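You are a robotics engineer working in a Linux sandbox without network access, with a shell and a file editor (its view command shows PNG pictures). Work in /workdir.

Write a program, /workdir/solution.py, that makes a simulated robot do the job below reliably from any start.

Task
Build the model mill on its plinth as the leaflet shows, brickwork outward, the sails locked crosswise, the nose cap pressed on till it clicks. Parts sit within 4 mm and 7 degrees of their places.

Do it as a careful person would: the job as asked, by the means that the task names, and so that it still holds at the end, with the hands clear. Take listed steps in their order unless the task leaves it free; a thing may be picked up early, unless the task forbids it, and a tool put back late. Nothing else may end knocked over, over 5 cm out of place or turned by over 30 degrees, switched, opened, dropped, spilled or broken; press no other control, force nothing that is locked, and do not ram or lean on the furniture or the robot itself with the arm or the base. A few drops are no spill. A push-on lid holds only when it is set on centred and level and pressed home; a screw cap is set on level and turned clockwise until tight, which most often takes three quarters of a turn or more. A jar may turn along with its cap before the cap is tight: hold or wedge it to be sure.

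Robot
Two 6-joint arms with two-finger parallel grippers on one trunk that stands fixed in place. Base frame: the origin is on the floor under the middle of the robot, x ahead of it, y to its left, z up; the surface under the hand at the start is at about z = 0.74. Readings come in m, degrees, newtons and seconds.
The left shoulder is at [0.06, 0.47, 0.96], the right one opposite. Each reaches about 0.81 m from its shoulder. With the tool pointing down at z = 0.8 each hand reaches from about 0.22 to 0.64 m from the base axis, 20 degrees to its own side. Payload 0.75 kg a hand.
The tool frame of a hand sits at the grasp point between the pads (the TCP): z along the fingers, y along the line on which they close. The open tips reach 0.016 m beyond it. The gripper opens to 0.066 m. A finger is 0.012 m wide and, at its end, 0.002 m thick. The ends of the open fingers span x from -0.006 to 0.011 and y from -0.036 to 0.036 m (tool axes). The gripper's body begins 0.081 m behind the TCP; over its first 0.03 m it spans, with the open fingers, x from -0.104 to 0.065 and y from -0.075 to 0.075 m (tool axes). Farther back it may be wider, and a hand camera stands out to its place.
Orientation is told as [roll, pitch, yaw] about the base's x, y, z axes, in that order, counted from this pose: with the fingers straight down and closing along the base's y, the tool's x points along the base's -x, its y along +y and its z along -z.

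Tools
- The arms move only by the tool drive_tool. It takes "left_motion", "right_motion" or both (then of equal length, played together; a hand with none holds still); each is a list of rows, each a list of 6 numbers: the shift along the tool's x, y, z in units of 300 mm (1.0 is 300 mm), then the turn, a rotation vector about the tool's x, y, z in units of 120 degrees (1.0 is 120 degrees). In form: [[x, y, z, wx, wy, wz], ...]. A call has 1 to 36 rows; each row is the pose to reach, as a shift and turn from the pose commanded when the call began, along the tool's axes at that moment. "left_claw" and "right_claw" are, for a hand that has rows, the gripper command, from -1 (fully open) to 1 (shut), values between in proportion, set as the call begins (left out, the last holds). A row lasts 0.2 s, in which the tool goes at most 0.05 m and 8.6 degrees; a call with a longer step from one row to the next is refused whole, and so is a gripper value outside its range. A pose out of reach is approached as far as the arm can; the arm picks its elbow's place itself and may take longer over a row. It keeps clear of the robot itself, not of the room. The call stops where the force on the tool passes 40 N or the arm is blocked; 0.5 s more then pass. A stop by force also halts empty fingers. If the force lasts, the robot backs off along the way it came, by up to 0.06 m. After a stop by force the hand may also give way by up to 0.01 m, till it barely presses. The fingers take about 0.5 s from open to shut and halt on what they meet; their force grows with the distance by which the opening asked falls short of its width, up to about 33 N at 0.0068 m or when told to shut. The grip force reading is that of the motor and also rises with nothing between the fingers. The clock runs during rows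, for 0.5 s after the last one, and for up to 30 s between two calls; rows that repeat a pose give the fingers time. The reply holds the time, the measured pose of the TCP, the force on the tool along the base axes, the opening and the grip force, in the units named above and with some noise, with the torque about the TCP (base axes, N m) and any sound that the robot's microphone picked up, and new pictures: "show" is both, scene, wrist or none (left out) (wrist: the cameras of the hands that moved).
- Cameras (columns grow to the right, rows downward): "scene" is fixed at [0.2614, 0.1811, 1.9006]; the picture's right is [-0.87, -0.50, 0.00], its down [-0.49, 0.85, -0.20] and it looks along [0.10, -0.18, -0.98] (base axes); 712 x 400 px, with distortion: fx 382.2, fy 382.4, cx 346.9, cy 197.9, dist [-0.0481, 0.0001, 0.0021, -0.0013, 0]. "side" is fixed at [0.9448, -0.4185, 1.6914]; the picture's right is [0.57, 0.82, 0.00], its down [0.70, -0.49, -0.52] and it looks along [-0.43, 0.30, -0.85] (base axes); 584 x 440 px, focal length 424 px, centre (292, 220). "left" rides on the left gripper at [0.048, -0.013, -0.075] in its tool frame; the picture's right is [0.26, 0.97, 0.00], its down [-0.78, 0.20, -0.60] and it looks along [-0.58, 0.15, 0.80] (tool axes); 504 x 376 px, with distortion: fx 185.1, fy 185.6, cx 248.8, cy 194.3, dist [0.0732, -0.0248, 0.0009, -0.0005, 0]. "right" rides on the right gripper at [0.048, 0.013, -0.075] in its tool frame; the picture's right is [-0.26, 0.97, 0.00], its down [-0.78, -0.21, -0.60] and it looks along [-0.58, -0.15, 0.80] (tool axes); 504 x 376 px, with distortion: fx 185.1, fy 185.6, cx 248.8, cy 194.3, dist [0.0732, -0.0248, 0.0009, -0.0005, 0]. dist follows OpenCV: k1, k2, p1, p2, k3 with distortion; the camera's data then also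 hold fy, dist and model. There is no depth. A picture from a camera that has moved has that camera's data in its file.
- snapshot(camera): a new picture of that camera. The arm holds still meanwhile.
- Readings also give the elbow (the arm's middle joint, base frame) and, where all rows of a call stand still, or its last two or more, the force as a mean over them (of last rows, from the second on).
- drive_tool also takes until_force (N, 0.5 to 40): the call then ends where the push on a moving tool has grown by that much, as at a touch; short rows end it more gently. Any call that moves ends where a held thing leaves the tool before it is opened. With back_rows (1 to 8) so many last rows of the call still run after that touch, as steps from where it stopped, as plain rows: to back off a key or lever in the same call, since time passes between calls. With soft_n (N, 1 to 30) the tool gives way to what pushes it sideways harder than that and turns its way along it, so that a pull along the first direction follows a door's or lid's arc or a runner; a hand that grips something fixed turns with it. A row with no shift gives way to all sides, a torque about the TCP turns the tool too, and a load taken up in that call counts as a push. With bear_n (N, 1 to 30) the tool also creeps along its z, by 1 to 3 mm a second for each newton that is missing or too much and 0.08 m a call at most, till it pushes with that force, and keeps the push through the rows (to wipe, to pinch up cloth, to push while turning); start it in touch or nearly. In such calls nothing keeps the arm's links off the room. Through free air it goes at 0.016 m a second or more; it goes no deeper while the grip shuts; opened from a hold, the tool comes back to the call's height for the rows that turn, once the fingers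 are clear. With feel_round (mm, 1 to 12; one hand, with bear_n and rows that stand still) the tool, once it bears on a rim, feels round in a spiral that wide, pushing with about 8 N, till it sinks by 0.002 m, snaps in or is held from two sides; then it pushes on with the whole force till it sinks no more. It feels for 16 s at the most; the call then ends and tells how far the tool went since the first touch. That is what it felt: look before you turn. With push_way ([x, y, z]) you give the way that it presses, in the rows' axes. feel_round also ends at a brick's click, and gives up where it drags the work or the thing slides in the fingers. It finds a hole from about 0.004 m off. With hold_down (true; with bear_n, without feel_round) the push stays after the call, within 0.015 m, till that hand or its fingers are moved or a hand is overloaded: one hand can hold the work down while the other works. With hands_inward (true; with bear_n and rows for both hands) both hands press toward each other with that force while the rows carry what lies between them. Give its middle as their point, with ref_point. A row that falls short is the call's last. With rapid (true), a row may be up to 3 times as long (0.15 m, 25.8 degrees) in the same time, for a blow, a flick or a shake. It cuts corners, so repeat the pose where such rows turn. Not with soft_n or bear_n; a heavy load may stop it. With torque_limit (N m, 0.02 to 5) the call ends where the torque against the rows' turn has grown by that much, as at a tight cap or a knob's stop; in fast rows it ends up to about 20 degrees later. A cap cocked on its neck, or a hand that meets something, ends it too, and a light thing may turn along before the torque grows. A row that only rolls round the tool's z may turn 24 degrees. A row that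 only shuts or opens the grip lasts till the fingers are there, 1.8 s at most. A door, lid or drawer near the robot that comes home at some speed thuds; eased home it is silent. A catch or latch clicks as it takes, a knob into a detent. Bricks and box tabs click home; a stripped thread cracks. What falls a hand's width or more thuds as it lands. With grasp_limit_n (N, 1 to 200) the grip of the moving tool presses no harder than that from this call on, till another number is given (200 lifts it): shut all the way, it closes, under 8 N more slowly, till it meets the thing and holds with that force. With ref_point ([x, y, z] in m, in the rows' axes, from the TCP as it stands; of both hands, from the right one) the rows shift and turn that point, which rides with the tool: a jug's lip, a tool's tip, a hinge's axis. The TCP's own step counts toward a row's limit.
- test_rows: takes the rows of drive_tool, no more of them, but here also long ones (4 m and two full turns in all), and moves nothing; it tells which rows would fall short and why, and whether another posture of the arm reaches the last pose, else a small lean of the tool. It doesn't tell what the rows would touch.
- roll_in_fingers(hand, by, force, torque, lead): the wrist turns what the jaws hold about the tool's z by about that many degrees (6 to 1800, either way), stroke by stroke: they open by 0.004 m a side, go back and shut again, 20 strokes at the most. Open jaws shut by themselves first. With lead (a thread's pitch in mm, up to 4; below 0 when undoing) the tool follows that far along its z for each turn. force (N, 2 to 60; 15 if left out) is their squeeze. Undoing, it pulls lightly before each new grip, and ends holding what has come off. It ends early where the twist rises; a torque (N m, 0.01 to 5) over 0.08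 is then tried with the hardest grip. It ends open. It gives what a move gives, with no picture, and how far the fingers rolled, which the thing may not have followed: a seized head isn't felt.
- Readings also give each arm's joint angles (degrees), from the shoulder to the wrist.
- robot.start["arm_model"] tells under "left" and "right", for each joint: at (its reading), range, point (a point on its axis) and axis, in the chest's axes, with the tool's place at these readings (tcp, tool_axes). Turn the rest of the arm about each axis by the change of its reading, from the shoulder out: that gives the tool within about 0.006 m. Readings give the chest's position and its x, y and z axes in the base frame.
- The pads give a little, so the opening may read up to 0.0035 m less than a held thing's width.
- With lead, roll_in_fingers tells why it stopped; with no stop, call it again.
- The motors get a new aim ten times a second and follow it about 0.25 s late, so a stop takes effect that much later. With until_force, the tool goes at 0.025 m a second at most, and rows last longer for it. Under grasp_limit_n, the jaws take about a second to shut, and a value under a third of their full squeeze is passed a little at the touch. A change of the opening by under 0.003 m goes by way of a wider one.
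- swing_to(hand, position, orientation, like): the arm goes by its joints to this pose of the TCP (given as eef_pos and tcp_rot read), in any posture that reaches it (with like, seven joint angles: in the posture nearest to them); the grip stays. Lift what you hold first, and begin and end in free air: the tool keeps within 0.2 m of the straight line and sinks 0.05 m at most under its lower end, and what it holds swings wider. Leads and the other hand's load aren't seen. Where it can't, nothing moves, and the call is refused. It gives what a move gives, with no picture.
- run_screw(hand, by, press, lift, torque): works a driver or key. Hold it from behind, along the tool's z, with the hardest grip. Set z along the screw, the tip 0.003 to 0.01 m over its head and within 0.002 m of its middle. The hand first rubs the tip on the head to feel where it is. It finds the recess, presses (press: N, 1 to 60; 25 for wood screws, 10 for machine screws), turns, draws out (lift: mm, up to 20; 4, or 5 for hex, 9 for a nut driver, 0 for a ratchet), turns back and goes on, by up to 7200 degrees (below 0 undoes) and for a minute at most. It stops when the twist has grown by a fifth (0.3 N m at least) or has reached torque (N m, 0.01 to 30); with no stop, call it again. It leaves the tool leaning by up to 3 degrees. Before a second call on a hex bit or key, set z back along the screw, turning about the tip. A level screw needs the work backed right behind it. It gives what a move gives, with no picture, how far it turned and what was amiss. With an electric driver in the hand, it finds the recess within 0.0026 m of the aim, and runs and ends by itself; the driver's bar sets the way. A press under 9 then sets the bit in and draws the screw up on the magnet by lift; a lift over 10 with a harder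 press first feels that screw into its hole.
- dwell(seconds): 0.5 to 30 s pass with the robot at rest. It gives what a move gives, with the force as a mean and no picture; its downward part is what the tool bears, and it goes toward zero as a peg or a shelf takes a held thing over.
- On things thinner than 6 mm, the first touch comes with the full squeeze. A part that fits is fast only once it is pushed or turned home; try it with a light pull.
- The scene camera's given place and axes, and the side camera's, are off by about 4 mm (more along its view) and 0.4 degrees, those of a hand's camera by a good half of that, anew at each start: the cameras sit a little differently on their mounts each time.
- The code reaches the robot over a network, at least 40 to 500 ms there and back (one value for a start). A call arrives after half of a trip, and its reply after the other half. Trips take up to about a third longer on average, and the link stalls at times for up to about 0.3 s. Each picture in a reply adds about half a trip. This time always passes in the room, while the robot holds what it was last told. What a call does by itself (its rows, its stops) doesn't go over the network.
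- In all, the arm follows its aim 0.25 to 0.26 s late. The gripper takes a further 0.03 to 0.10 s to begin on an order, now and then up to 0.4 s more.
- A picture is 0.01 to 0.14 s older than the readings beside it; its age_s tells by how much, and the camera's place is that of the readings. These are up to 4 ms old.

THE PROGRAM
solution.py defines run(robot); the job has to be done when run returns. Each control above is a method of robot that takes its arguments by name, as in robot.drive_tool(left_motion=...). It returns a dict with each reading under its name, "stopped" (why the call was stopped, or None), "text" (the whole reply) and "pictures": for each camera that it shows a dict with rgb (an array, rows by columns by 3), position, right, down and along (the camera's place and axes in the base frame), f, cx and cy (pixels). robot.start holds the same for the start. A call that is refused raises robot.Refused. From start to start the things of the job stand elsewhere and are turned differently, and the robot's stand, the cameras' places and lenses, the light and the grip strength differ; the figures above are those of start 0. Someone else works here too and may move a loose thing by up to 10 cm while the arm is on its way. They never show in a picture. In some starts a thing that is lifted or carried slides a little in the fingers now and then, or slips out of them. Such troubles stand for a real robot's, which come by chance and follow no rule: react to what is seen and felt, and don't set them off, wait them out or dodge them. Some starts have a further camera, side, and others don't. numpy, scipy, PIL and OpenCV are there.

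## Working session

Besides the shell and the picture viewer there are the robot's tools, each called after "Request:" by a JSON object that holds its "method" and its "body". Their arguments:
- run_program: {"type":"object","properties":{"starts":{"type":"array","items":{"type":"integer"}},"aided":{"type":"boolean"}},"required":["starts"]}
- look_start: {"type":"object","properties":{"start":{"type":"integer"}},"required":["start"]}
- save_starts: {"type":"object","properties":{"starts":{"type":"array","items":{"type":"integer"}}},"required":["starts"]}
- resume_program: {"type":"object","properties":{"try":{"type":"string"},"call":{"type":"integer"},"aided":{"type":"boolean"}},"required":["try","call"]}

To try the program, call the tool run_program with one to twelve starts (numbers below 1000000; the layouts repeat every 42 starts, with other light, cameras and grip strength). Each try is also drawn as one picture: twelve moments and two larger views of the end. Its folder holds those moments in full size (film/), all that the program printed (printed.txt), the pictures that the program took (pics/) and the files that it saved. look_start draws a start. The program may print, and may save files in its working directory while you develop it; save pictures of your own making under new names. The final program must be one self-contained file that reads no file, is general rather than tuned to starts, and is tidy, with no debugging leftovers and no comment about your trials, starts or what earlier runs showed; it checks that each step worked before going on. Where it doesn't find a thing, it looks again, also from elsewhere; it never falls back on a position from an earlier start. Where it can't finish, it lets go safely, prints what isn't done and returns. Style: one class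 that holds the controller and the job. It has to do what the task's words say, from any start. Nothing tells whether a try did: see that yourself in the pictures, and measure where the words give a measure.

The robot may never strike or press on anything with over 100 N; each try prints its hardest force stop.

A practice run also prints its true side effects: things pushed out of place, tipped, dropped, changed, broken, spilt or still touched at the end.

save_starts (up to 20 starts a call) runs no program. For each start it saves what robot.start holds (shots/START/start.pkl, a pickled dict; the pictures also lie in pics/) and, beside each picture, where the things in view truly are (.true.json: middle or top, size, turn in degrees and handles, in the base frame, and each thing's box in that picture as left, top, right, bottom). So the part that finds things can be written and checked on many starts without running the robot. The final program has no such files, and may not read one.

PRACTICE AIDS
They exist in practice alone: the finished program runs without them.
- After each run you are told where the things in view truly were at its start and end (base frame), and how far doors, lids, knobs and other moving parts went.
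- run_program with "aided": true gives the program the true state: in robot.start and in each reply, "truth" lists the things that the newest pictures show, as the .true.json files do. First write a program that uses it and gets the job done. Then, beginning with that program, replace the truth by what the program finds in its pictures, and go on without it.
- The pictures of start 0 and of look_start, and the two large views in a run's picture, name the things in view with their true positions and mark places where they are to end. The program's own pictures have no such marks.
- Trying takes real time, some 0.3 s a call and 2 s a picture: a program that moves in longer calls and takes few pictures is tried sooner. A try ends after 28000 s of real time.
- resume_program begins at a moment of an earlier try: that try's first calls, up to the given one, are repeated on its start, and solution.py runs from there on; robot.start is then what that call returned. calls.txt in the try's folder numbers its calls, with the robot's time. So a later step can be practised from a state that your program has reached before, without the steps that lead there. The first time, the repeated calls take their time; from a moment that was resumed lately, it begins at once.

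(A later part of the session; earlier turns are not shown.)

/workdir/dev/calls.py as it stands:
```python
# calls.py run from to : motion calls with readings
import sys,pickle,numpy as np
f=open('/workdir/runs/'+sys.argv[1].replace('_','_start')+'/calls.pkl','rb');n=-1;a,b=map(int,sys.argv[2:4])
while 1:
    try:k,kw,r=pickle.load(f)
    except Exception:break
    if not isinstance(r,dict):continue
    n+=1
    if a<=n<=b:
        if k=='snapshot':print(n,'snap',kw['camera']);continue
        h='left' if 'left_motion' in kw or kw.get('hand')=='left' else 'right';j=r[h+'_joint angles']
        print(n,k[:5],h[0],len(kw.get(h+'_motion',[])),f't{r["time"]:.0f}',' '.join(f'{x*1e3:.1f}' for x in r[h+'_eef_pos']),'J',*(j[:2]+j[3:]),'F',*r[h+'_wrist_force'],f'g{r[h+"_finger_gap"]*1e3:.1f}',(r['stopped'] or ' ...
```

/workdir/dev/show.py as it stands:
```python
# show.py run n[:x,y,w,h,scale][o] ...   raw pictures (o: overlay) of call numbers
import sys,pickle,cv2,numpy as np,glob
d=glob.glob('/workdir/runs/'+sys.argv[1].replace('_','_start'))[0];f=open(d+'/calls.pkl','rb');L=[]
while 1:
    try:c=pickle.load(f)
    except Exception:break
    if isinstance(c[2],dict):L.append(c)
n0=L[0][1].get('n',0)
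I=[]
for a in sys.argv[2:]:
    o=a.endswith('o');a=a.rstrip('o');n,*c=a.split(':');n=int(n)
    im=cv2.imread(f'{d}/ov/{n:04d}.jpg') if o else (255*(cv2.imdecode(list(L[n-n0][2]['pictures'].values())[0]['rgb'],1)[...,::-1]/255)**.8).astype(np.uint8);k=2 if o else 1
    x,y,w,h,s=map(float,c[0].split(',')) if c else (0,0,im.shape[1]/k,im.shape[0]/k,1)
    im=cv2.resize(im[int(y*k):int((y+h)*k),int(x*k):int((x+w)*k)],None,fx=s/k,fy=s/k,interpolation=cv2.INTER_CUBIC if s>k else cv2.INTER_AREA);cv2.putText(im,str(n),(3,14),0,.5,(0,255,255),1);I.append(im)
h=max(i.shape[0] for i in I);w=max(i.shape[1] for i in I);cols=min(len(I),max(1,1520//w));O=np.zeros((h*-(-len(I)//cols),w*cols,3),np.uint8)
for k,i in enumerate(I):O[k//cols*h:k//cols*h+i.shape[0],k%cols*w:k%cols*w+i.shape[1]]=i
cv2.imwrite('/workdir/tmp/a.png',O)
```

```bash
cd /workdir && cat src/b_models.py | sed -n 1,192p
```

```text
# ---------------------------------------------------------------- the kit (millimetres; a part goes in along its -z)

QUARTERS = (0, 90, 180, 270)
TABLE_HEIGHT, MAT_THICKNESS = 0.740, 0.011
MAT_HALF = np.array([0.170, 0.420])
PLINTH_ON_MAT = place(10, 0, 16)
TABLE_AREA = (-0.205, 0.33), (-0.57, 0.59)
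SURVEY = (-150, 70), (150, 80), (180, 270), (170, 450), (0, 460), (20, 220), (-160, 200), (-160, 330), (-160, 460)
SURROUNDINGS = [box((-220, 900), 1500, (-100, -11)), box((-1000, 900), (640, 900), (-100, 900))]
ROBOT_STAND = [box((-400, 170), 1400, (0, 865))]
SHAFT_TIP = np.array([-83, 0, 22]) * MM  # on the head
# How hard a part is rubbed about at one attempt after the other to get it in; nought is a straight push.
TAB, FLIMSY_TAB, PEG, SHAFT = (1,), (0.7, 1), (0, 0.8, 1), (0, 0, 0.5, 0.7)
# Where the head is held against the cap's push: point between the fingertips, line of closing, width, cost.
BRACES = [((-1, y, 20), X, 54, 0) for y in (-14, 14)] + [((53.9, 0, 35.8), Z, 47.5, 20)]

# Ranges of log brightness, log red over green and log yellow over blue, relative to the mat.
COLOURS = {
    "green": ((-0.9, 0.5), (-0.65, -0.25), (0.10, 0.35)),
    "brown": ((-1.2, 0.2), (0.24, 0.45), (0.30, 0.62)),
    "black": ((-1.8, -0.45), (-0.03, 0.12), (-0.02, 0.15)),
    "white": ((-0.25, 1.2), (0.03, 0.11), (0.07, 0.19)),
    "red": ((-1.1, 0.5), (0.55, 1.30), (0.28, 0.72)),
    "beech": ((-0.7, 0.9), (0.11, 0.23), (0.24, 0.50)),
    "blue": ((-0.9, 0.4), (-0.50, -0.10), (-0.90, -0.30)),
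    "yellow": ((-0.8, 0.5), (0.12, 0.32), (0.60, 1.50)),
    "orange": ((-0.9, 0.4), (0.38, 0.70), (0.55, 1.20)),
    "brick": ((-0.7, 0.3), (0.30, 0.80), (0.30, 0.75)),
}


def spins(count):
    return np.array([place(yaw=360 * k / count) for k in range(count)])


def fixture(solids, marks=(), colours=(), pitch=4.0, patches=()):
    return Record(**vars(shape(solids, marks, pitch)), colours=colours, patches=patches)


def part(solids, marks, colours, likenesses, gates, grips, patches=(), grip_pitch=15):
    """Likenesses are the turns that leave the part looking the same.
    A grip is (point between the fingertips, line of closing, width, cost)."""
    model = fixture(solids, marks, colours, 1.5, patches)
    return Record(**vars(model), likenesses=likenesses, gates=gates, entry=gates[0].height, grips=grips, grip_pitch=grip_pitch,
                  grasps=None, rests=resting_turns(model, likenesses))


def gate(height, vigours, depth=4.5):
    """A height over its seat at which a part has to be lined up, and how far past that the hand aims."""
    return Record(height=height * MM, vigours=vigours, depth=depth * MM)


def peg(low, high):
    return np.vstack([box(24, 24, (low, high - 3)), box(21.8, 21.8, (low + 1, high))])


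def mat_model():
    holders = [moved(box(51.8, 17.8, (0, 11.8)), -105, 170 + 50 * k, -30) for k in range(4)]
    holders += [moved(box(51.8, 16, (0, 8.8)), -95, -250 - 45 * k) for k in range(4)]
    holders += [moved(box(27.8, 42, (0, 12)), 135, 65), moved(box(17.8, 33.8, (0, 11)), 135, -40)]
    holders += [moved(box(20, 31.8, (0, 12)), -105, 385)]
    holders += [moved(box(29, 7.7, (0, 11.5)), 30, y) for y in (-255, -355)]
    pins = [moved(turned((5, 0), (5, 7), sides=6), x, y) for x, y in ((120, -305), (-124, 49))]
    stops = [moved(box((75.7, 85.3), 97, (0, 8)), 10, yaw=yaw) for yaw in QUARTERS]
    label = (-161, -147), 110
    return fixture([box(339.5, 839.5, (-11, 0)), box(*label, (-1, -0.5)), *holders, *pins, *stops], [(rectangle(*label, 2, 0.3), Z)])


def leaflet_model():
    lean = rotation(-Y * 60 * DEG).T
    cells = [rectangle((low, low + 85), 404, 2, 0.3) for low in (12, 97, 182)]
    return fixture([box((0, 297), 420, (-4, 0)) @ lean], [(cell @ lean, Z @ lean) for cell in cells])


def plinth_model():
    posts = [moved(box((36.3, 43), (36.3, 43), (0, 47)), yaw=yaw) for yaw in QUARTERS]
    marks = [(moved(rectangle((35.8, 42.2), 40.7, 2, 0), yaw=yaw), Z) for yaw in QUARTERS]
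    marks += [(rectangle((-64.3, -52.6), 20.7, 2, 0), Z), (rectangle((-74.7, -64.4), 30, 2, 0.2), Z)]
    return fixture([box(149.8, 149.8, (-15.8, 0)), *posts], marks, ("green", "black"), 1.5)


def wall_model(width, heights, door):
    grips = [((x, 0, z), Y, 6, abs(x) / 25 + abs(z - 35) / 25) for x in (0, -21, 21) for z in (41, 20)]
    grips += [((x, 0, 24.7), Z, 49.4, 1) for x in (-28, 28)]
    faces = [(rectangle(52, (16, 42), 1, 3 * side), Y * side, (colour,), True) for side, colour in ((-1, "brick"), (1, "beech"))]
    patches = [faces, [(rectangle(9, (21, 32), 1, -3), -Y, ("blue",), door)]]
    return part([box(71, 6, (0, 49.4)), box(40, 6, (-11.6, 0))], [(rectangle(width, heights, 1, -3), -Y)],
                ("beech", "brick"), spins(1), [gate(47, PEG), gate(12, TAB)], grips, patches)


def railing_model():
    bars = [box(108, 4, (0, 3.5)), box(108, 4, (18.7, 23)), box(40, 4, (-9, 0))]
    posts = [moved(box(5, 4, (3.5, 18.7)), 12.87 * k) for k in range(-4, 5)]
    grips = [((12.87 * k, 0, 17), Y, 4, k * k / 3) for k in range(4)] + [((32, 0, 11.5), Z, 23, 1)]
    return part(bars + posts, [], ("white",), spins(2), [gate(9, TAB)], grips)


def step_model():
    grips = [((5, 0, 7), Y, 32, 0), ((6, 0, 11), X, 16, 0.8), ((0, 0, 3.5), X, 28, 0.5), ((-6, 0, 3.5), Y, 32, 0.8)]
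    solids = [box(28, 31.8, (0, 7)), box((-2, 14), 31.8, (7, 14)), np.vstack([box(11, 20, (-9, 0)), box(8.5, 17.5, (-11, -1))])]
    return part(solids, [], ("white",), spins(1), [gate(11, TAB)], grips)


def deck_model():
    slots = [(moved(rectangle((56.9, 61.3), 40.9, 2, 0), yaw=yaw), Z) for yaw in QUARTERS]
    solids = [box(132, 132, (-7.8, 0)), peg(0, 18.1), box(70, 70, (-15.9, -7.8))]
    return part(solids, slots, ("brown",), spins(4), [gate(8, PEG)], [((0, 0, 7.5), Y, 24, 0), ((50, 0, -3.9), Z, 8, 2)])


def storey_model(width, colour):
    window = rectangle(6.4, (13.5, 23.9), 0, 0)
    window[:, 0] = width / 2 - window[:, 2] * 3 / 37 + 0.3
    marks = [(moved(window, yaw=yaw), moved(X, yaw=yaw)) for yaw in QUARTERS]
    grips = [((0, 0, 44), Y, 24, 0), ((0, 0, 24), Y, width - 4, 1.5), ((0, 0, 24), unit(X + Y), width - 4, 1.5)]
    solids = [turned((width - 0.2, 0), (width - 6, 36.9), sides=8), peg(36.9, 55)]
    return part(solids, marks, (colour,), spins(4), [gate(18, PEG)], grips)


def head_model():
    shaft = turned((5.9, -27.9), (5.9, -81), (4, -83))[:, [2, 0, 1]] + Z * 22
    solids = [box((-27.9, 25.9), 39.8, (0, 31.9)), box((25.9, 69.8), 11.8, (12.1, 22.9)), shaft]
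    marks = [(rectangle(24.7, 10.7, 2, 31.9), Z), (rectangle((43.6, 64.2), 4.7, 2, 22.9), Z)]
    grips = [((x, 0, 17), Y, 40, abs(x) / 30) for x in (0, -15, 14)] + [((38, 0, 17.5), Y, 12, 1.5), ((-20, 0, 16), Z, 32, 1)]
    return part(solids, marks, ("beech", "white"), spins(1), [gate(18, PEG)], grips)


def roof_model():
    solids = [prism(mirrored([(22.9, 0), (22.9, 9.4), (14.8, 21.1), (0, 27.9)]), 0, 53.9), box(24, 10, (-11.2, 0))]
    grips = [((0, 0, 14), X, 54, 0.3), ((0, 12, 15), X, 54, 0.9), ((0, 0, 5), Y, 46, 0.3), ((16, 0, 5), Y, 46, 0.9)]
    return part(solids, [], ("blue",), spins(2), [gate(11.5, FLIMSY_TAB, 3.5)], grips)


def fantail_model():
    blade = prism(mirrored([(12, 0), (18.4, 12), (18.4, 25.7), (7.7, 36.6)]), 1, 3.9)
    grips = [((0, 0, 24), Y, 4, 0), ((4, 0, 30), Y, 4, 0.4), ((0, 0, 31), Y, 4, 0.4), ((10, 0, 20), Y, 4, 0.5),
             ((0, 0, 20), X, 37, 0.5)]
    return part([blade, box(20, 3.9, (-10.4, 0))], [], ("yellow",), spins(2), [gate(10.5, FLIMSY_TAB, 3.2)], grips, grip_pitch=7.5)


def sail_model(hub_side, colour, heights):
    arm = np.vstack([box((8.4, 22.4), 15.9, 9.9), rectangle(5, 3.8, 0, 88)])
    cloth = box((27.5, 86.6), (2, 27), 2)
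    solids = [arm, moved(arm, yaw=180), cloth, moved(cloth, yaw=180), box(16.8, 15.9, sorted((0, 5 * hub_side))),
              turned((15.6, 5 * hub_side), (15.6, 16.8 * hub_side))]
    marks = [(circle(6.8, 16.8 * hub_side), Z * hub_side), (circle(6.8, 0), -Z * hub_side)]
    grips = [((19, 0, 0), Y, 16, 0.2), ((0, 0, 5 * hub_side), Y, 16, 0), ((19, 0, 0), Z, 10, 1), ((38, 10.2, 0), Y, 34, 2)]
    bar, canvas = np.outer([-40, -28, -16, 16, 28, 40], X), np.outer([-70, -60, -45, 45, 60, 70], X + Y / 4)
    patches = [[(points, side, paint, True) for side in (Z, -Z)] for points, paint in ((bar, (colour,)), (canvas, ("white", "beech")))]
    gates = [gate(height, SHAFT) for height in heights]
    return part(solids, marks, (colour, "white", "beech", "brown"), spins(2), gates, grips, patches)


def ring_model():
    marks = [(circle(6.7, 11), Z), (circle(6.7, 0), -Z)]
    likenesses = np.vstack([spins(16), spins(16) @ pose(Z * 11 * MM, X * np.pi)])
    return part([turned((15.4, 0), (15.4, 11))], marks, ("orange",), likenesses, [gate(54.6, SHAFT)], [((0, 0, 5.5), Y, 16, 0)])


def cap_model():
    solid = turned((17.4, 0), (17.4, 15.2), (13.2, 17), (6.3, 19))
    return part([solid], [(circle(6.5, 0), -Z)], ("red",), spins(32), [gate(8, SHAFT)], [((0, 0, 8.5), Y, 18, 0)])


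def kit():
    """The parts in the leaflet's order: name, model, what it sits on, its seat there, and its holders on the mat."""
    window_wall, railing = wall_model(20.4, (15, 37), door=False), railing_model()
    wall_holders = [place(-105, 170 + 50 * k, 12.4, yaw) for k in range(4) for yaw in (-30, 150)]
    railing_holders = [place(-95, -250 - 45 * k, 9.7) for k in range(4)]

    def on_shaft(x, yaw=0):
        return pose(np.array([x, 0, 22]) * MM, -Y * 90 * DEG) @ place(yaw=yaw)

    return [
        *[(f"{side} window wall", window_wall, "plinth", place(yaw=yaw) @ place(y=-39), wall_holders)
          for side, yaw in (("back", 90), ("right", 0))],
        ("door wall", wall_model(21, (9.3, 42.2), door=True), "plinth", place(-39, yaw=-90), wall_holders),
        ("left window wall", window_wall, "plinth", place(y=39, yaw=180), wall_holders),
        ("doorstep", step_model(), "plinth", place(-58), [place(-105, 385, 12, yaw) for yaw in (0, 180)]),
        ("deck", deck_model(), "plinth", place(z=57.4), []),
        *[(f"{side} railing", railing, "deck", place(yaw=yaw) @ place(y=-59.1), railing_holders)
          for side, yaw in (("back", 90), ("left", 180), ("right", 0), ("front", 270))],
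        ("wide storey", storey_model(58, "black"), "deck", place(), []),
        ("medium storey", storey_model(52, "white"), "wide storey", place(z=37), []),
        ("narrow storey", storey_model(46, "red"), "medium storey", place(z=37), []),
        ("head", head_model(), "narrow storey", place(z=37), []),
        ("fantail", fantail_model(), "head", place(53.9, 0, 23), [place(135, -40, 11.5, 90)]),
        ("roof", roof_model(), "head", place(z=32), [place(135, 65, 12.3, 90)]),
        ("ring", ring_model(), "head", on_shaft(-28.4), []),
        ("dark sail", sail_model(-1, "brown", [42.6]), "head", on_shaft(-57.3, -45), []),
        ("light sail", sail_model(1, "beech", [25.9, 10.3]), "head", on_shaft(-57.3, 45), [place(30, -305, 16.1, 90)]),
        ("nose cap", cap_model(), "head", on_shaft(-75), []),
    ]
```

```bash
cd /workdir && cat src/d_arm.py
```

```text
# ---------------------------------------------------------------- arms

LINKS = np.array([[0, 0, 0], [0, 0, 0], [0.05955, 0, 0.3], [0, 0, 0.3], [0, 0, 0], [0, 0, 0.1998]])
JOINT_AXES = (2, 1, 1, 2, 1, 2)
LOWEST, HIGHEST = np.array([[-150, -29, 22, -166, 17, -166], [150, 70.3, 168, 166, 120, 166]]) * DEG
FARTHEST_AIM = np.array([174, 69.8, 176, 174, 125, 174]) * DEG
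PINCH = np.array([3.5, 0, 13]) * MM
POINTING_DOWN = np.diag([-1.0, 1.0, -1.0])
WIDEST, EMPTY_GAP, FULL_SQUEEZE = 66 * MM, 0.7 * MM, 200
DROOP = np.array([0, 0.165, 0.184, 0.7, 0.35, 4]) * DEG  # for each N m of the arm's own weight
GIVE = np.array([1.1, 0.18, 0.2, 0.65, 1.2, 4]) * DEG  # for each N m of a push
JOINT_ERRORS = np.array([0.7, 0.5, 0.6, 3, 1.6, 2.8]) * DEG  # how far the readings may be off
PLAY = spread(0.35, 0.08)
EFFORT = np.array([0.3, 0.3, 0.2, 0.25, 0.25, 0.25])
# Balls along the arm: shares of the shoulder's, elbow's and wrist's places, and radius.
LIMBS = np.array([[0, k / 5, 1 - k / 5, 0.05] for k in (1, 2, 3, 4)] + [[0, 1, 0, 0.07], [0.3, 0.7, 0, 0.06]])


def joint_frames(shoulder, joints):
    """The frames after each joint, the last being the tool's; joints may hold many postures."""
    frame, frames = pose(shoulder), []
    for link, axis, angle in zip(LINKS, JOINT_AXES, np.moveaxis(joints, -1, 0)):
        a, b = (axis + 1) % 3, (axis + 2) % 3
        step = np.tile(pose(link), np.shape(angle) + (1, 1))
        step[..., a, a] = step[..., b, b] = np.cos(angle)
        step[..., b, a], step[..., a, b] = np.sin(angle), -np.sin(angle)
        frame = frame @ step
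        frames.append(frame)
    return frames


def joints_for(shoulder, tools):
    """Joint angles for tool poses, elbow up; not a number where they are out of reach."""
    upper, lower, bend = np.linalg.norm(LINKS[2]), LINKS[3, 2], np.arctan2(LINKS[2, 0], LINKS[2, 2])
    x, y, z = np.moveaxis(tools[..., :3, 3] - LINKS[5, 2] * tools[..., :3, 2] - shoulder, -1, 0)
    reach, slope = np.sqrt(x * x + y * y + z * z), np.arctan2(np.hypot(x, y), z)
    reach = reach - np.clip(reach - upper - lower + 1e-6, 0, 2 * MM)
    with np.errstate(invalid="ignore"):
        first = slope - np.arccos((upper ** 2 + reach ** 2 - lower ** 2) / (2 * upper * reach)) - bend
        second = slope + np.arccos((lower ** 2 + reach ** 2 - upper ** 2) / (2 * lower * reach))
    outward = unit(np.stack([x, y, 0 * z], -1))
    forearm = frames_of(0 * outward, np.cross(Z, outward), outward * np.sin(second)[..., None] + Z * np.cos(second)[..., None])
    wrist = np.swapaxes(forearm[..., :3, :3], -1, -2) @ tools[..., :3, :3]
    return np.stack([np.arctan2(y, x), first, second - first, np.arctan2(wrist[..., 1, 2], wrist[..., 0, 2]),
                     np.arccos(np.clip(wrist[..., 2, 2], -1, 1)), np.arctan2(wrist[..., 2, 1], -wrist[..., 2, 0])], -1)


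def posture_cost(joints):
    """Nothing for an easy posture, more toward the ends of the joints' ranges, infinite beyond them."""
    room = np.minimum(joints - LOWEST, HIGHEST - joints)
    cost = (np.maximum(1 - room / (np.array([10, 7, 20, 12, 12, 12]) * DEG), 0) ** 2).sum(-1) * 3
    return np.where((room > 0).all(-1), cost, np.inf)


def tool_rates(frames):
    """The tool's twist, in its own axes, for a turn of each joint."""
    back = inverse(frames[-1])
    return np.stack([adjoint(back @ frame)[:, 3 + axis] for frame, axis in zip(frames, JOINT_AXES)], 1)


def weight_torques(frames):
    masses = ((1, 0.79, (0.01, 0, 0.2)), (2, 0.32, (0, 0, 0.1)), (3, 0.41, (0, 0, -0.05)),
              (4, 0.12, (0, 0, 0.047)), (5, 0.6, (-0.015, 0, -0.085)))
    torques = np.zeros(6)
    for link, mass, centre in masses:
        for joint in range(link + 1):
            lever, axis = carry(frames[link], np.array(centre)) - frames[joint][:3, 3], frames[joint][:3, JOINT_AXES[joint]]
            torques[joint] += 9.81 * mass * (lever[0] * axis[1] - lever[1] * axis[0])
    return torques


def finger_outline(side, gap=0.0):
    """Solids and marks of one finger, in the tool's axes."""
    def inner(x, z):
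        return x, side * (gap / MM / 2 - 0.2 + 7.3 * (14.7 - z) / 72), z

    def slab(*corners):
        return np.array([point for x, z, thick in corners for point in (inner(x, z), (x, side * (gap / MM / 2 + thick), z))])

    blade = slab((-1.1, 15.9, 1.4), (9, 15.9, 1.4), (20.2, -41.3, 27.1), (-19.9, -54.3, 21.9), (-27.5, -58.3, 21.9), (12, -58.3, 22))
    knuckle = slab(*[(18.9 + x, z - 49.8, 25.9) for x, z, _ in circle(17.6, 0)])
    carriage = slab(*[(x, z, 32) for x in (-18.3, 19.4) for z in (-58.3, -70.3)])
    window = np.array([inner(*at) for at in ((-16.7, -55.3), (2.8, -1.8), (11, -43), (20.2, -52.9), (19.1, -55.3))])
    return [blade, knuckle, carriage], [(window, -Y * side)]


def jaws_model():
    (solids, marks), (more_solids, more_marks) = (finger_outline(side, WIDEST) for side in (1, -1))
    return fixture(solids + more_solids, marks + more_marks, pitch=0.7)


def hand_balls():
    """Balls that wrap a shut hand with some room to spare, and the way each moves as the fingers open."""
    balls = []
    for depth, side in itertools.product((1.2, 3.8, 7, 11, 16, 22, 29, 38, 49, 62), (-1, 1)):
        radius = 0.9 + 0.16 * depth
        for x in np.linspace(radius - 1.1 - 0.34 * depth, 9 - radius + 0.26 * depth, 4 if depth < 20 else 3):
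            balls.append((x, side * (0.1 * depth + radius), 16 - depth, radius + 0.8 + 0.08 * depth, side / 2 / MM))
    balls += [(0, y, -89, 33, 0) for y in (-42, -14, 14, 42)] + [(*corner, 21, 0) for corner in box(22, 124, (-97, -80))]
    balls += [(43, -10, -88, 30, 0), (43, 10, -88, 30, 0), (-90, 0, -122, 42, 0), (-55, 0, -122, 40, 0)]
    balls += [(0, 0, -125, 50, 0), (-5, 0, -165, 50, 0), (-5, 0, -200, 54, 0)]
    balls = np.array(balls) * MM
    return balls[:, :4], np.outer(balls[:, 4], [0, 1, 0, 0])


SHUT_HAND, HAND_OPENING = hand_balls()


def hand_at(tools, gap, load=np.zeros((0, 4))):
    """The balls of a hand and of what it holds, for one or many tool poses and openings."""
    balls = np.vstack([SHUT_HAND, load]) + np.multiply.outer(gap, np.vstack([HAND_OPENING, 0 * load]))
    centres = carry_each(tools, balls[..., :3])
    return np.concatenate([centres, np.broadcast_to(balls[..., 3:], centres.shape[:-1] + (1,))], -1)


def least_gap(balls, others):
    """The least distance between each set of balls and one other set."""
    centres, points = balls[..., :3].astype(np.float32), others[:, :3].astype(np.float32)
    squares = (centres ** 2).sum(-1)[..., None] - 2 * centres @ points.T + (points ** 2).sum(-1)
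    return ((np.sqrt(np.maximum(squares, 0)) - others[:, 3].astype(np.float32)).min(-1) - balls[..., 3]).min(-1)


# ---------------------------------------------------------------- grasps

STANDOFF, LIFT = 35 * MM, 30 * MM
# A part that is hard to get at is taken askew or by the very tips: the slant, and how much less deep.
MAKESHIFTS = np.array([(slant * DEG, less * MM) for less in (0, 2, 4.5) for slant in sorted(range(-45, 46, 9), key=abs)])
THIN = 7 * MM
LET_FALL = 4 * MM  # a part that is laid down may be let go this far up, if the fingertips are in the way
MEETING_PLACES = np.array([(-110, y, z) for y in (-110, -40, 30) for z in (100, 160)]) * MM  # over the mat
PASSING, LAYING = 5.0, 4.0  # costs of handing a part over, and of laying it down or taking it up again


def opening(width, slant=0):
    return np.minimum(width + (13 + 16 * abs(slant) * (width < THIN)) * MM, WIDEST)


def crowding(gaps, balls):
    """The cost of the gaps that a set of balls leaves to its surroundings; grazing them is a last resort."""
    costs, grazing = 2 * np.maximum(1 - gaps / (0.3 * balls[..., 3] + 3 * MM), 0) ** 2, -gaps.min(-1) / MM
    return np.where(grazing < 3.5, costs.max(-1) + 0.1 * costs.sum(-1) + (grazing > 0.9) * (10 + 8 * grazing), np.inf)


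def makeshift(tools, widths, slant, less):
    """Grasps with the line of closing slanted, and so much deeper that both fingers still reach.
    A thin part is taken askew about its own upright, for any other twist would wedge it in its holder."""
    thin = (widths < THIN)[:, None, None]
    pivots = np.where(thin, pose(PINCH - 3 * MM * Z), pose(PINCH))
    tips = tools @ pivots
    tips[..., :3, :3] = np.where(thin, rotation(Z * slant) @ tips[..., :3, :3], tips[..., :3, :3] @ rotation(X * slant))
    return shifted(tips @ np.linalg.inv(pivots), tips[..., :3, 2] * (widths * abs(np.sin(slant)) / 2 - less)[:, None])


def straddles(model, tools, widths):
    balls = np.hstack([hand_at(tools @ place(z=-back), widths) for back in (-1, 15)])
    return gaps_to(model, np.eye(4), balls.reshape(-1, 4), 5 * MM).reshape(len(tools), -1).min(1)


def tools_for(grips, pitch):
    """The tool's poses all round each grip's line of closing, with their widths and costs."""
    found = []
    for (point, line, width, cost), side in itertools.product(grips, (1, -1)):
        ways = rotation(np.outer(np.arange(0, 360, pitch) * DEG, line)) @ (X if line[2] else Z)
        found += [(tool @ pose(-PINCH), width * MM, cost) for tool in frames_of(np.array(point) * MM, line * side, ways)]
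    return map(np.array, zip(*found))


def grasps_of(model):
    """The ways to hold a part: the tool's poses in the part's axes, with their widths and costs."""
    if model.grasps is None:
        tools, widths, costs = tools_for(model.grips, model.grip_pitch)
        fine = np.minimum(straddles(model, tools, widths), straddles(model, tools, opening(widths))) > -1.3 * MM
        tools, widths, costs = tools[fine], widths[fine], costs[fine]
        rooms = np.array([straddles(model, makeshift(tools, widths, *how), opening(widths, how[0])) for how in MAKESHIFTS])
        x, _, z = carry_each(np.linalg.inv(tools), model.points).T
        bites = 17 * MM - np.where(np.abs(x - PINCH[0]) < 9 * MM, z, PINCH[2]).min(0) - MAKESHIFTS[:, 1:]
        off_centre = tools[:, 0] @ np.r_[PINCH, 1] - tools[:, 0, 2] * (bites[0] - 4 * MM)
        cocking = np.where(widths < THIN, 0.4 + (off_centre / (20 * MM)) ** 2, 1)  # a thin part held askew by its side jams
        extras = cocking * (MAKESHIFTS[:, :1] / (14 * DEG)) ** 2 + (MAKESHIFTS[:, 1:] / (1.2 * MM)) ** 2
        extras += (np.maximum(7 * MM - bites, 0) / MM) ** 2
        extras[(rooms < np.minimum(rooms[0] - 0.3 * MM, MM)) | (bites < 3 * MM)] = np.inf
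        model.grasps = Record(tools=tools, widths=widths, costs=costs, extras=extras, passing=None)
    return model.grasps


def passing_costs(model, tool, width):
    """The cost of handing a part, held so, to each grasp of the other hand, for each likeness."""
    grasps = grasps_of(model)
    takers = inverse(tool) @ model.likenesses[:, None] @ grasps.tools
    spacing = np.linalg.norm(carry_each(takers, PINCH[None])[..., 0, :] - PINCH, axis=-1) + np.abs(grasps.widths - width) / 2
    worth = (takers[..., 2, 2] < 0.4) & (spacing > 14 * MM)
    costs = np.full(worth.shape, np.inf)
    widths = np.broadcast_to(grasps.widths, worth.shape)[worth]
    gaps = least_gap(hand_at(takers[worth], widths + 6 * MM), hand_at(np.eye(4), width + 6 * MM))
    costs[worth] = np.where(gaps > 4 * MM, PASSING + 5 * np.maximum(1 - gaps / (20 * MM), 0) ** 2, np.inf)
    return costs + grasps.costs


def laying_costs(model, tools, widths, letting_go):
    """The cost of laying a part down, or taking it up, for each way it can rest, each likeness and each grasp;
    and which way is up then in the part's axes, for a part may be let go at a tilt from which it falls back."""
    def height(ups):
        return -(ups @ (model.corners - model.balance).T).min(-1)

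    tools = model.likenesses[:, None] @ tools
    balls, backward = hand_at(shifted(tools, -model.balance), opening(widths)), -tools[..., :3, 2]
    tilts = np.arange(0, 71 if letting_go else 21, 10)[:, None, None, None] * DEG
    lowest, results = height(np.array(model.rests)[:, 2]).min(), []
    for rest in model.rests:
        up, wobbly = rest[2], height(unit(circle(1, 1)) @ rest).min() < height(rest[2])
        ups = unit(up * np.cos(tilts) + unit(backward - up * (backward @ up)[..., None]) * np.sin(tilts))
        heights = height(ups)
        falls_back = np.logical_and.accumulate(np.diff(heights, axis=0) > 0)[1:] | (tilts[:-2, ..., 0] == 0)
        gaps = np.sum(balls[..., :3] * ups[..., None, :], -1) - balls[..., 3] + heights[..., None] + 2 * MM
        costs = LAYING + (heights - heights[0]) / (5 * MM) + 1 - np.sum(backward * ups, -1)
        costs += crowding(gaps + LET_FALL * letting_go, balls) + letting_go * (heights[0] / lowest - 1 + 7 * wobbly)
        costs = np.where(falls_back, costs[:-2], np.inf)
        results.append((costs.min(0), np.take_along_axis(ups, costs.argmin(0)[None, ..., None], 0)[0]))
    return map(np.array, zip(*results))
```

```bash
cd /workdir && python3 dev/show.py 023_22 77:130,90,240,200,2 81:130,90,240,200,2 81:130,90,240,200,2o 130:130,90,240,200,2 132:130,90,240,200,2 134:130,90,240,200,2; python3 dev/calls.py 023_22 78 84
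```

```text
78 drive r 4 t160 659.4 -52.2 805.7 J 29.8 66.8 41.7 42.3 28.6 -53.5 F 5.6 3.6 -1.0 g27.0 
79 drive r 3 t161 657.7 -53.9 800.6 J 29.8 66.8 42.5 42.5 28.3 -54.1 F -7.5 -2.1 -0.1 g27.0 
80 drive r 3 t162 659.0 -52.9 803.6 J 29.8 66.8 42.1 42.8 28.3 -54.0 F 3.3 2.1 -1.7 g27.0 
81 snap right
82 drive r 1 t165 657.8 -53.1 803.2 J 29.8 66.8 42.0 42.5 28.7 -54.0 F 2.0 -0.1 0.4 g14.0 
83 drive r 1 t166 658.3 -53.0 803.6 J 29.8 66.8 42.0 42.5 28.6 -53.6 F -5.7 -3.4 0.5 g17.1 
84 drive r 7 t168 641.8 -74.2 824.3 J 28.6 57.6 56.8 52.9 25.9 -65.6 F -0.6 0.5 -0.9 g17.1 
```

View /workdir/tmp/a.png

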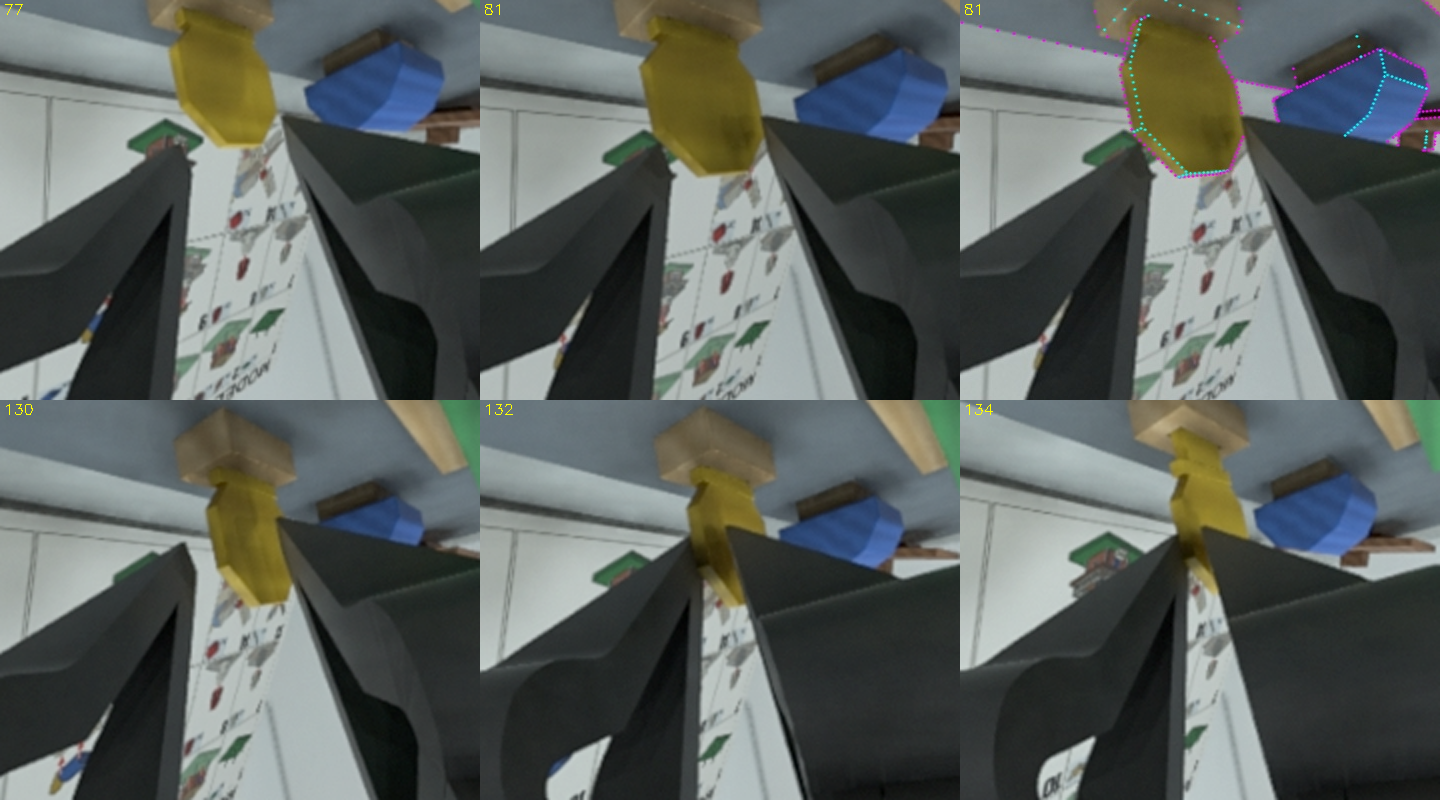

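```bash
cd /workdir && for d in runs/021_start* runs/022_start*; do s=${d##*start}; echo "== ${d#runs/} L$((s%42))"; grep -E "take (left|right) fantail|TROUBLE.*fantail" $d/log.txt | head -6 | cut -c1-150; done; cat tmp/fan2.py
```

```text
== 021_start43 L1
[769 t1551 c153]  take right fantail cost 0.5 w 4 slant 0 at [0.0 -0.0 24.0] dir [0.7 -0.0 -0.7]
== 021_start45 L3
[654 t1028 c127]  take right fantail cost 12.3 w 4 slant 18 at [-16.1 -0.2 23.9] dir [0.8 -0.3 -0.5]
[673 t1070 c130]  take left fantail cost 12.3 w 4 slant 0 at [10.0 0.0 17.0] dir [-0.7 0.0 -0.7]
== 021_start48 L6
[729 t1160 c127]  take right fantail cost 12.1 w 4 slant -18 at [-16.2 -0.2 23.8] dir [0.7 -0.3 -0.7]
[753 t1207 c130]  take left fantail cost 12.1 w 4 slant 0 at [10.0 0.0 17.0] dir [-0.7 0.0 -0.7]
== 021_start49 L7
[938 t1844 c197]  take right fantail cost 12.4 w 4 slant 27 at [-17.4 0.5 24.7] dir [0.8 -0.5 -0.4]
[949 t1869 c198] TROUBLE the fingers missed the fantail add/fetch/pick_up/take/take/close_on
[956 t1885 c201]  take right fantail cost 13.6 w 4 slant 18 at [-17.7 0.4 24.9] dir [0.8 -0.3 -0.5]
[970 t1913 c201] TROUBLE the fingers missed the fantail add/fetch/pick_up/take/take/close_on
[977 t1929 c203] TROUBLE the fantail is not where it was seen add/fetch/pick_up/inspect/inspect
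[990 t1962 c207] TROUBLE no grasp was found for the fantail add/fetch/pick_up/choose_pick
== 021_start53 L11
[805 t1334 c183]  take right fantail cost 5.0 w 4 slant 9 at [-3.7 -0.0 29.8] dir [0.9 -0.2 -0.5]
[818 t1358 c185] TROUBLE the fantail sticks in its holder add/fetch/pick_up/take/take/draw_out
[818 t1358 c185]  take right fantail cost 5.5 w 4 slant 9 at [-3.7 -0.0 29.8] dir [0.9 -0.2 -0.5]
[835 t1379 c186] TROUBLE the fantail sticks in its holder add/fetch/pick_up/take/take/draw_out
[840 t1390 c188]  take right fantail cost 6.5 w 4 slant 9 at [-3.7 -0.0 29.8] dir [0.9 -0.2 -0.5]
[855 t1411 c188] TROUBLE the fantail sticks in its holder add/fetch/pick_up/take/take/draw_out
== 021_start55 L13
[843 t1344 c187]  take right fantail cost 11.6 w 4 slant 18 at [-16.1 -0.2 23.9] dir [0.8 -0.3 -0.5]
== 021_start56 L14
[70 t124 c72]  take left fantail cost 29.3 w 4 slant -27 at [17.1 0.5 25.0] dir [-0.4 -0.5 -0.8]
[86 t180 c72] TROUBLE the fantail left the left hand add/look_ahead/pick_up/take/take/draw_out/glide/follow/send/check_move
[844 t1568 c169] TROUBLE no grasp was found for the fantail add/fetch/pick_up/choose_pick
[844 t1568 c170] TROUBLE no grasp was found for the fantail add/fetch/pick_up/choose_pick
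[844 t1568 c170] TROUBLE no grasp was found for the fantail add/fetch/pick_up/choose_pick
[844 t1568 c171] TROUBLE no grasp was found for the fantail add/fetch/pick_up/choose_pick
== 021_start61 L19
[1002 t1555 c182]  take right fantail cost 0.7 w 4 slant 0 at [0.0 0.0 24.0] dir [0.7 -0.0 -0.7]
== 021_start63 L21
[69 t111 c68]  take left fantail cost 16.7 w 37 slant 9 at [-0.5 -1.4 17.5] dir [-0.2 -0.5 -0.9]
[775 t1260 c165]  take left fantail cost 17.2 w 37 slant 0 at [0.0 4.3 21.2] dir [0.0 -1.0 -0.3]
== 021_start66 L24
== 021_start74 L32
[889 t1657 c203]  take right fantail cost 13.0 w 4 slant 27 at [-17.4 0.5 24.7] dir [0.8 -0.5 -0.4]
[903 t1686 c204] TROUBLE the fingers missed the fantail add/fetch/pick_up/take/take/close_on
[910 t1703 c207]  take right fantail cost 13.7 w 4 slant 27 at [-17.4 0.5 24.7] dir [0.8 -0.5 -0.4]
[918 t1720 c208] TROUBLE the fingers missed the fantail add/fetch/pick_up/take/take/close_on
[925 t1734 c211]  take right fantail cost 16.5 w 4 slant 27 at [-15.9 -0.4 23.8] dir [0.8 -0.5 -0.4]
[938 t1759 c211] TROUBLE the fantail left the right hand add/fetch/pick_up/take/take/draw_out/glide/follow/send/check_move
== 021_start77 L35
[1019 t2112 c178]  take right fantail cost 12.1 w 4 slant -18 at [-16.2 -0.2 23.8] dir [0.7 -0.3 -0.7]
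[1041 t2165 c181]  take left fantail cost 12.1 w 4 slant 0 at [10.0 0.0 17.0] dir [-0.7 0.0 -0.7]
== 022_start100 L16
[742 t1425 c162]  take right fantail cost 3.5 w 4 slant 9 at [-3.8 -0.0 29.8] dir [0.8 -0.2 -0.6]
== 022_start101 L17
[795 t1243 c118]  take right fantail cost 0.5 w 4 slant 0 at [0.0 -0.0 24.0] dir [0.7 -0.0 -0.7]
== 022_start104 L20
[824 t1602 c197]  take right fantail cost 10.4 w 4 slant 27 at [-11.8 -0.4 23.6] dir [0.8 -0.5 -0.4]
== 022_start107 L23
[722 t1265 c159]  take right fantail cost 2.7 w 4 slant 9 at [-3.8 -0.0 29.8] dir [0.8 -0.2 -0.6]
== 022_start110 L26
[773 t1249 c163]  take right fantail cost 14.7 w 4 slant 27 at [-11.8 -0.4 23.6] dir [0.8 -0.5 -0.4]
[786 t1285 c164] TROUBLE the fantail left the right hand add/fetch/pick_up/take/take/draw_out/glide/follow/send/check_move
[800 t1319 c173] TROUBLE no grasp was found for the fantail add/fetch/pick_up/choose_pick
[804 t1331 c176] TROUBLE no grasp was found for the fantail add/fetch/pick_up/choose_pick
[809 t1344 c178] TROUBLE no grasp was found for the fantail add/fetch/pick_up/choose_pick
[813 t1353 c180] TROUBLE no grasp was found for the fantail add/fetch/pick_up/choose_pick
== 022_start113 L29
== 022_start117 L33
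[70 t129 c66]  take left fantail cost 25.1 w 4 slant -27 at [12.0 -0.4 23.4] dir [-0.5 -0.5 -0.7]
[789 t1572 c162]  take left fantail cost 0.3 w 4 slant 0 at [0.0 0.0 24.0] dir [-0.7 0.0 -0.7]
== 022_start88 L4
[70 t112 c57]  take left fantail cost 16.7 w 37 slant 9 at [-0.5 -1.4 17.5] dir [-0.2 -0.5 -0.9]
[764 t1304 c165]  take left fantail cost 15.9 w 37 slant 0 at [0.0 2.0 20.3] dir [-0.0 -1.0 -0.1]
== 022_start89 L5
[717 t1118 c142]  take right fantail cost 0.6 w 4 slant 0 at [0.0 0.0 24.0] dir [0.7 -0.0 -0.7]
== 022_start92 L8
[714 t1261 c193]  take right fantail cost 0.5 w 4 slant 0 at [0.0 -0.0 24.0] dir [0.7 -0.0 -0.7]
== 022_start93 L9
[875 t1377 c164]  take right fantail cost 0.6 w 4 slant 0 at [0.0 0.0 24.0] dir [0.7 -0.0 -0.7]
== 022_start99 L15
[740 t1369 c169]  take right fantail cost 2.7 w 4 slant 9 at [-3.8 -0.0 29.8] dir [0.8 -0.2 -0.6]
import sys;sys.path.insert(0,'/workdir/tmp')
from fake import *
for n in sys.argv[1:]:
    b=make(n);st=b.step_named('fantail');t=b.parts[b.steps.index(st)];G=grasps_of(t.model);L=t.model.likenesses
    print(n,b.mat.value[:2,3])
    for when in (b.steps[0],st):
      with b.with_mill_before(when,b.parts[:b.steps.index(st)] if when is st else ()):
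        o=[]
        for arm in b.arms:
          for wide in (0,):
            R=[]
            for how,ex in zip(MAKESHIFTS,G.extras):
                w=np.isfinite(ex)&((G.widths>.01)==wide)
                if not w.any():continue
                T=t.value@makeshift(L[:,None]@G.tools,G.widths,*how)[:,w]
                c=b.reach_costs(arm,t,T,G.widths[w],Z*LIFT,how[0]);tot=c+ex[w]+G.costs[w];i=np.unravel_index(tot.argmin(),tot.shape)
                if np.isfinite(tot[i]):R.append((tot[i],how[0]/DEG,how[1]/MM,c[i],float(posture_cost(b.postures(arm,T[i]))),np.degrees(np.arcsin(-T[i][2,2])),(carry(inverse(t.value)@T[i],PINCH)[::2]*1e3).round()))
            for r in sorted(R,key=lambda r:r[0])[:3]:o.append(f'{arm.name[0]}{"FE"[wide]} {r[0]:.1f}(s{r[1]:.0f} l{r[2]:.0f} r{r[3]:.1f} p{r[4]:.1f} a{r[5]:.0f} {r[6]})')
        print('  ','late ' if when is st else 'early',' '.join(o))
```

```bash
cd /workdir && cat src/h_plan.py
```

```text
    # ------------------------------------------------------------ planning

    def step_named(self, name):
        return next(step for step in self.steps if step.name == name)

    def seat(self, step):
        """Where the step's part belongs; the light sail goes crosswise to the dark one, however that has turned."""
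        base = self.where(self.built[step.base]) if step.base in self.built else self.seat(self.step_named(step.base))
        seat = base @ step.seat
        if step.name == "light sail" and "dark sail" in self.built:
            return frames_of(seat[:3, 3], -self.built["dark sail"].value[:3, 0], seat[:3, 2])
        return seat

    def drawn_place(self, step):
        """Where the leaflet has the step's part, whatever play there is in the parts below."""
        return (self.plinth.value if step.base == "plinth" else self.drawn_place(self.step_named(step.base))) @ step.seat

    def depth_in(self, step, thing):
        """How far the thing has entered the step's seat; nought if it is elsewhere."""
        x, y, z = carry(inverse(self.seat(step)), self.middle(thing)) - thing.model.centre
        return max(thing.model.entry - z, 0) * (np.hypot(x, y) < 6 * MM and z > -5 * MM)

    def threaded(self, thing):
        """Whether the thing stays on the shaft by itself."""
        if "head" not in self.built:
            return False
        x, y, z = carry(inverse(self.built["head"].value) @ self.where(thing), thing.model.balance) - SHAFT_TIP
        return np.hypot(y, z) < 6 * MM and (3 * MM < x < 60 * MM or self.clicked and thing is self.parts[-1])

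    def open_steps(self, thing):
        """The steps whose seats are ready for the thing."""
        return [step for step in self.steps if step.model is thing.model and step.base in self.built and step.name not in self.built]

    def way_out(self, thing):
        """The shift that frees a part from where it lies, or from a seat in which it sits amiss.
        Nothing is drawn off the shaft, for the mill would come along."""
        for step in self.open_steps(thing):
            if self.depth_in(step, thing):
                return self.seat(step)[:3, 2] * (self.depth_in(step, thing) + HOVER) * (not self.threaded(thing))
        return Z * LIFT

    def reach_costs(self, arm, thing, tools, widths, way, slant=0):
        """The cost of having the hand on the thing at these poses, with room to back off and to shift the given way."""
        postures = self.postures(arm, np.array([tools, tools @ pose(-Z * STANDOFF), shifted(tools, way / 2), shifted(tools, way)]))
        costs = posture_cost(postures).max(0) + 0.4 * (1 + tools[..., 2, 2]) + 0.2 * np.abs(postures[0, ..., 3])
        fine = np.isfinite(costs) & (np.ptp(postures, axis=0).max(-1) < 50 * DEG)
        costs[~fine] = np.inf
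        costs += self.failures * self.random.random(costs.shape)
        if fine.any():
            balls = self.arm_balls(arm, postures[:, fine], opening(np.broadcast_to(widths, fine.shape)[fine], slant))
            costs[fine] += crowding(self.clearance(balls[..., None, :], [thing], 24 * MM), balls).max(0)
        return costs

    def seating_costs(self, arm, step, thing, tools, widths):
        seat = self.seat(step)
        return self.reach_costs(arm, thing, seat @ thing.model.likenesses[:, None] @ tools, widths, seat[:3, 2] * (thing.model.entry + HOVER))

    def costs_to_go(self, step, thing, changes, parking=False):
        """For each arm and grasp, the cost of seating the thing with at most so many changes of grasp."""
        model, grasps = thing.model, grasps_of(thing.model)
        costs = np.array([self.seating_costs(arm, step, thing, grasps.tools, grasps.widths).min(0) for arm in self.arms])
        costs += grasps.costs
        if changes and grasps.passing is None:
            grasps.passing = np.array([passing_costs(model, *grasp).min(0) for grasp in zip(grasps.tools, grasps.widths)])
            grasps.down, grasps.up = (next(laying_costs(model, grasps.tools, grasps.widths, down)) for down in (True, False))
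        for _ in range(changes):
            by_laying = (grasps.down.min(1) + (grasps.up.min(1) + costs.min(0)).min(1, keepdims=True)).min(0)
            costs = np.minimum(np.minimum(costs, by_laying), (grasps.passing + costs[::-1, None]).min(2))
        return np.array([by_laying] * 2) if parking else costs

    def cheapest_pick(self, things, to_go):
        """The best way to take up one of the like things: cost, thing, arm and grasp (tool's pose, width, slant)."""
        likenesses, grasps = things[0].model.likenesses, grasps_of(things[0].model)
        best = np.inf, None, None, None
        for (how, extras), thing, (arm, more) in itertools.product(zip(MAKESHIFTS, grasps.extras), things, zip(self.arms, to_go)):
            costs = extras + grasps.costs + more
            worth = costs < best[0]
            if worth.any():
                tools, widths = makeshift(likenesses[:, None] @ grasps.tools, grasps.widths, *how)[:, worth], grasps.widths[worth]
                costs = costs[worth] + self.reach_costs(arm, thing, self.where(thing) @ tools, widths, self.way_out(thing), how[0])
                index = np.unravel_index(costs.argmin(), costs.shape)
                if costs[index] < best[0]:
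                    best = costs[index], thing, arm, (tools[index], widths[index[1]], how[0])
        return best

    def choose_pick(self, step, things, parking=False):
        best = (np.inf,) if parking else self.cheapest_pick(things, self.costs_to_go(step, things[0], 0))
        if best[0] > PASSING + 2:
            best = self.cheapest_pick(things, self.costs_to_go(step, things[0], 3, parking))
        if best[1] is None:
            raise Trouble(f"no grasp was found for the {step.name}")
        self.plan_cost = best[0], 0  # DEV
        return best[1:]

    @contextlib.contextmanager
    def with_mill_before(self, step, without=()):
        """Plans as if the mill stood as it will when the step's turn comes, and the given things were gone."""
        room, gone = self.room, [thing for thing in without if thing.known]
        self.room = room + [(earlier.model, self.seat(earlier)) for earlier in self.steps[:self.steps.index(step)]]
        for thing in gone:
            thing.known = False
        try:
            yield
        finally:
            self.room = room
            for thing in gone:
                thing.known = True

    def gets_hemmed_in(self, step, thing):
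        """Whether the growing mill will make it hard to take the thing from where it lies."""
        earlier = self.parts[:self.steps.index(step)]
        with self.with_mill_before(step, earlier):
            later = self.cheapest_pick([thing], (0, 0))[0]
        with self.with_mill_before(self.steps[0], earlier):
            return later > 6 and later > self.cheapest_pick([thing], (0, 0))[0] + 4

    def free_spots(self, thing):
        """Places on the mat with room for the thing, the nearer ones first."""
        reach = MAT_HALF - thing.model.radius - 15 * MM
        spots = carry(self.mat.value, level_grid(*zip(-reach, reach), 15 * MM).reshape(-1, 3))
        patch = level_grid(*[span(2 * thing.model.radius + 20 * MM)] * 2, 8 * MM).reshape(-1, 3) + Z * 6 * MM
        patch = patch[np.linalg.norm(patch, axis=1) < thing.model.radius + 12 * MM]
        spots = spots[self.clearance(np.insert(spots[:, None] + patch, 3, 0, 2), [thing]) > 5 * MM]
        chosen = []
        for spot in spots[np.argsort(np.linalg.norm(spots[:, :2] - [0.3, 0], axis=1))]:
            if all(np.linalg.norm(spot - other) > 50 * MM for other in chosen):
                chosen.append(spot)
        return np.reshape(chosen[:20], (-1, 3))

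    def cheapest_change(self, thing, costs, leaving, taking, way):
        """The best of the poses at which one grasp leaves the thing and one of those priced in `costs` takes it:
        cost, pose, and the new grasp."""
        giver, grasps, best = thing.holder, grasps_of(thing.model), (np.inf, None, None)
        giving = self.reach_costs(giver, thing, leaving @ inverse(thing.value), giver.width, way)
        leaving, taking, giving = leaving[giving < 6], taking[giving < 6], giving[giving < 6]
        for index in zip(*np.unravel_index(np.argsort(costs, None)[:30 * bool(len(giving))], costs.shape)):
            if costs[index] + giving.min() + 1.5 < best[0]:
                tool, width = thing.model.likenesses[index[1]] @ grasps.tools[index[2]], grasps.widths[index[2]]
                both = costs[index] + giving + self.reach_costs(self.arms[index[0]], thing, taking @ tool, width, way)
                if both.min() < best[0]:
                    best = both.min(), leaving[both.argmin()], (tool, width, 0)
        return best

    def choose_change(self, step, thing, parking=False):
        """How to get a better grasp on a held thing: the cost, its pose for the change, and the other hand's
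        grasp on it there, or None if it is to be laid down."""
        model, grasps, giver = thing.model, grasps_of(thing.model), thing.holder
        held, to_go = inverse(thing.value), self.costs_to_go(step, thing, 2)[:, None]
        passing, best = passing_costs(model, held, giver.width) + to_go, (np.inf, None, None)
        passing[self.arms.index(giver)] = np.inf
        if np.isfinite(passing.min()) and not parking:
            frames = centred_at(model, carry(self.mat.value, MEETING_PLACES), Rotation.random(400, 0).as_matrix())
            best = self.cheapest_change(thing, passing, frames, frames, 0 * Z)
        downs, ups = laying_costs(model, held[None], giver.width, True)
        laying = [down.min() + up + grasps.costs + to_go for down, up in zip(downs, grasps.up)]
        for k in np.argsort([costs.min() for costs in laying]):
            if laying[k].min() < best[0]:
                likeness, spots, rest = downs[k].argmin(), self.free_spots(thing), model.rests[k]
                flat, tilted = (rest @ tilt @ model.likenesses[likeness, :3, :3]
                                for tilt in (np.eye(3), turn_onto(ups[k, likeness, 0], rest[2])))
                hand = (hand_at(shifted(held, -model.centre), opening(giver.width)) @ np.r_[tilted[2], -1]).min()
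                low, high = (-((model.corners - model.centre) @ turn[2]).min() for turn in (flat, tilted))
                high = np.clip(MM - hand, high, high + LET_FALL + 2 * MM)
                leaving = centred_at(model, spots + Z * high, spins(24)[:, :3, :3] @ tilted)
                taking = centred_at(model, spots + Z * (low + 2 * MM), spins(24)[:, :3, :3] @ flat)
                cost, frame, _ = self.cheapest_change(thing, laying[k], leaving, taking, Z * LIFT)
                best = min(best, (cost, frame, None), key=lambda choice: choice[0])
        return best
```

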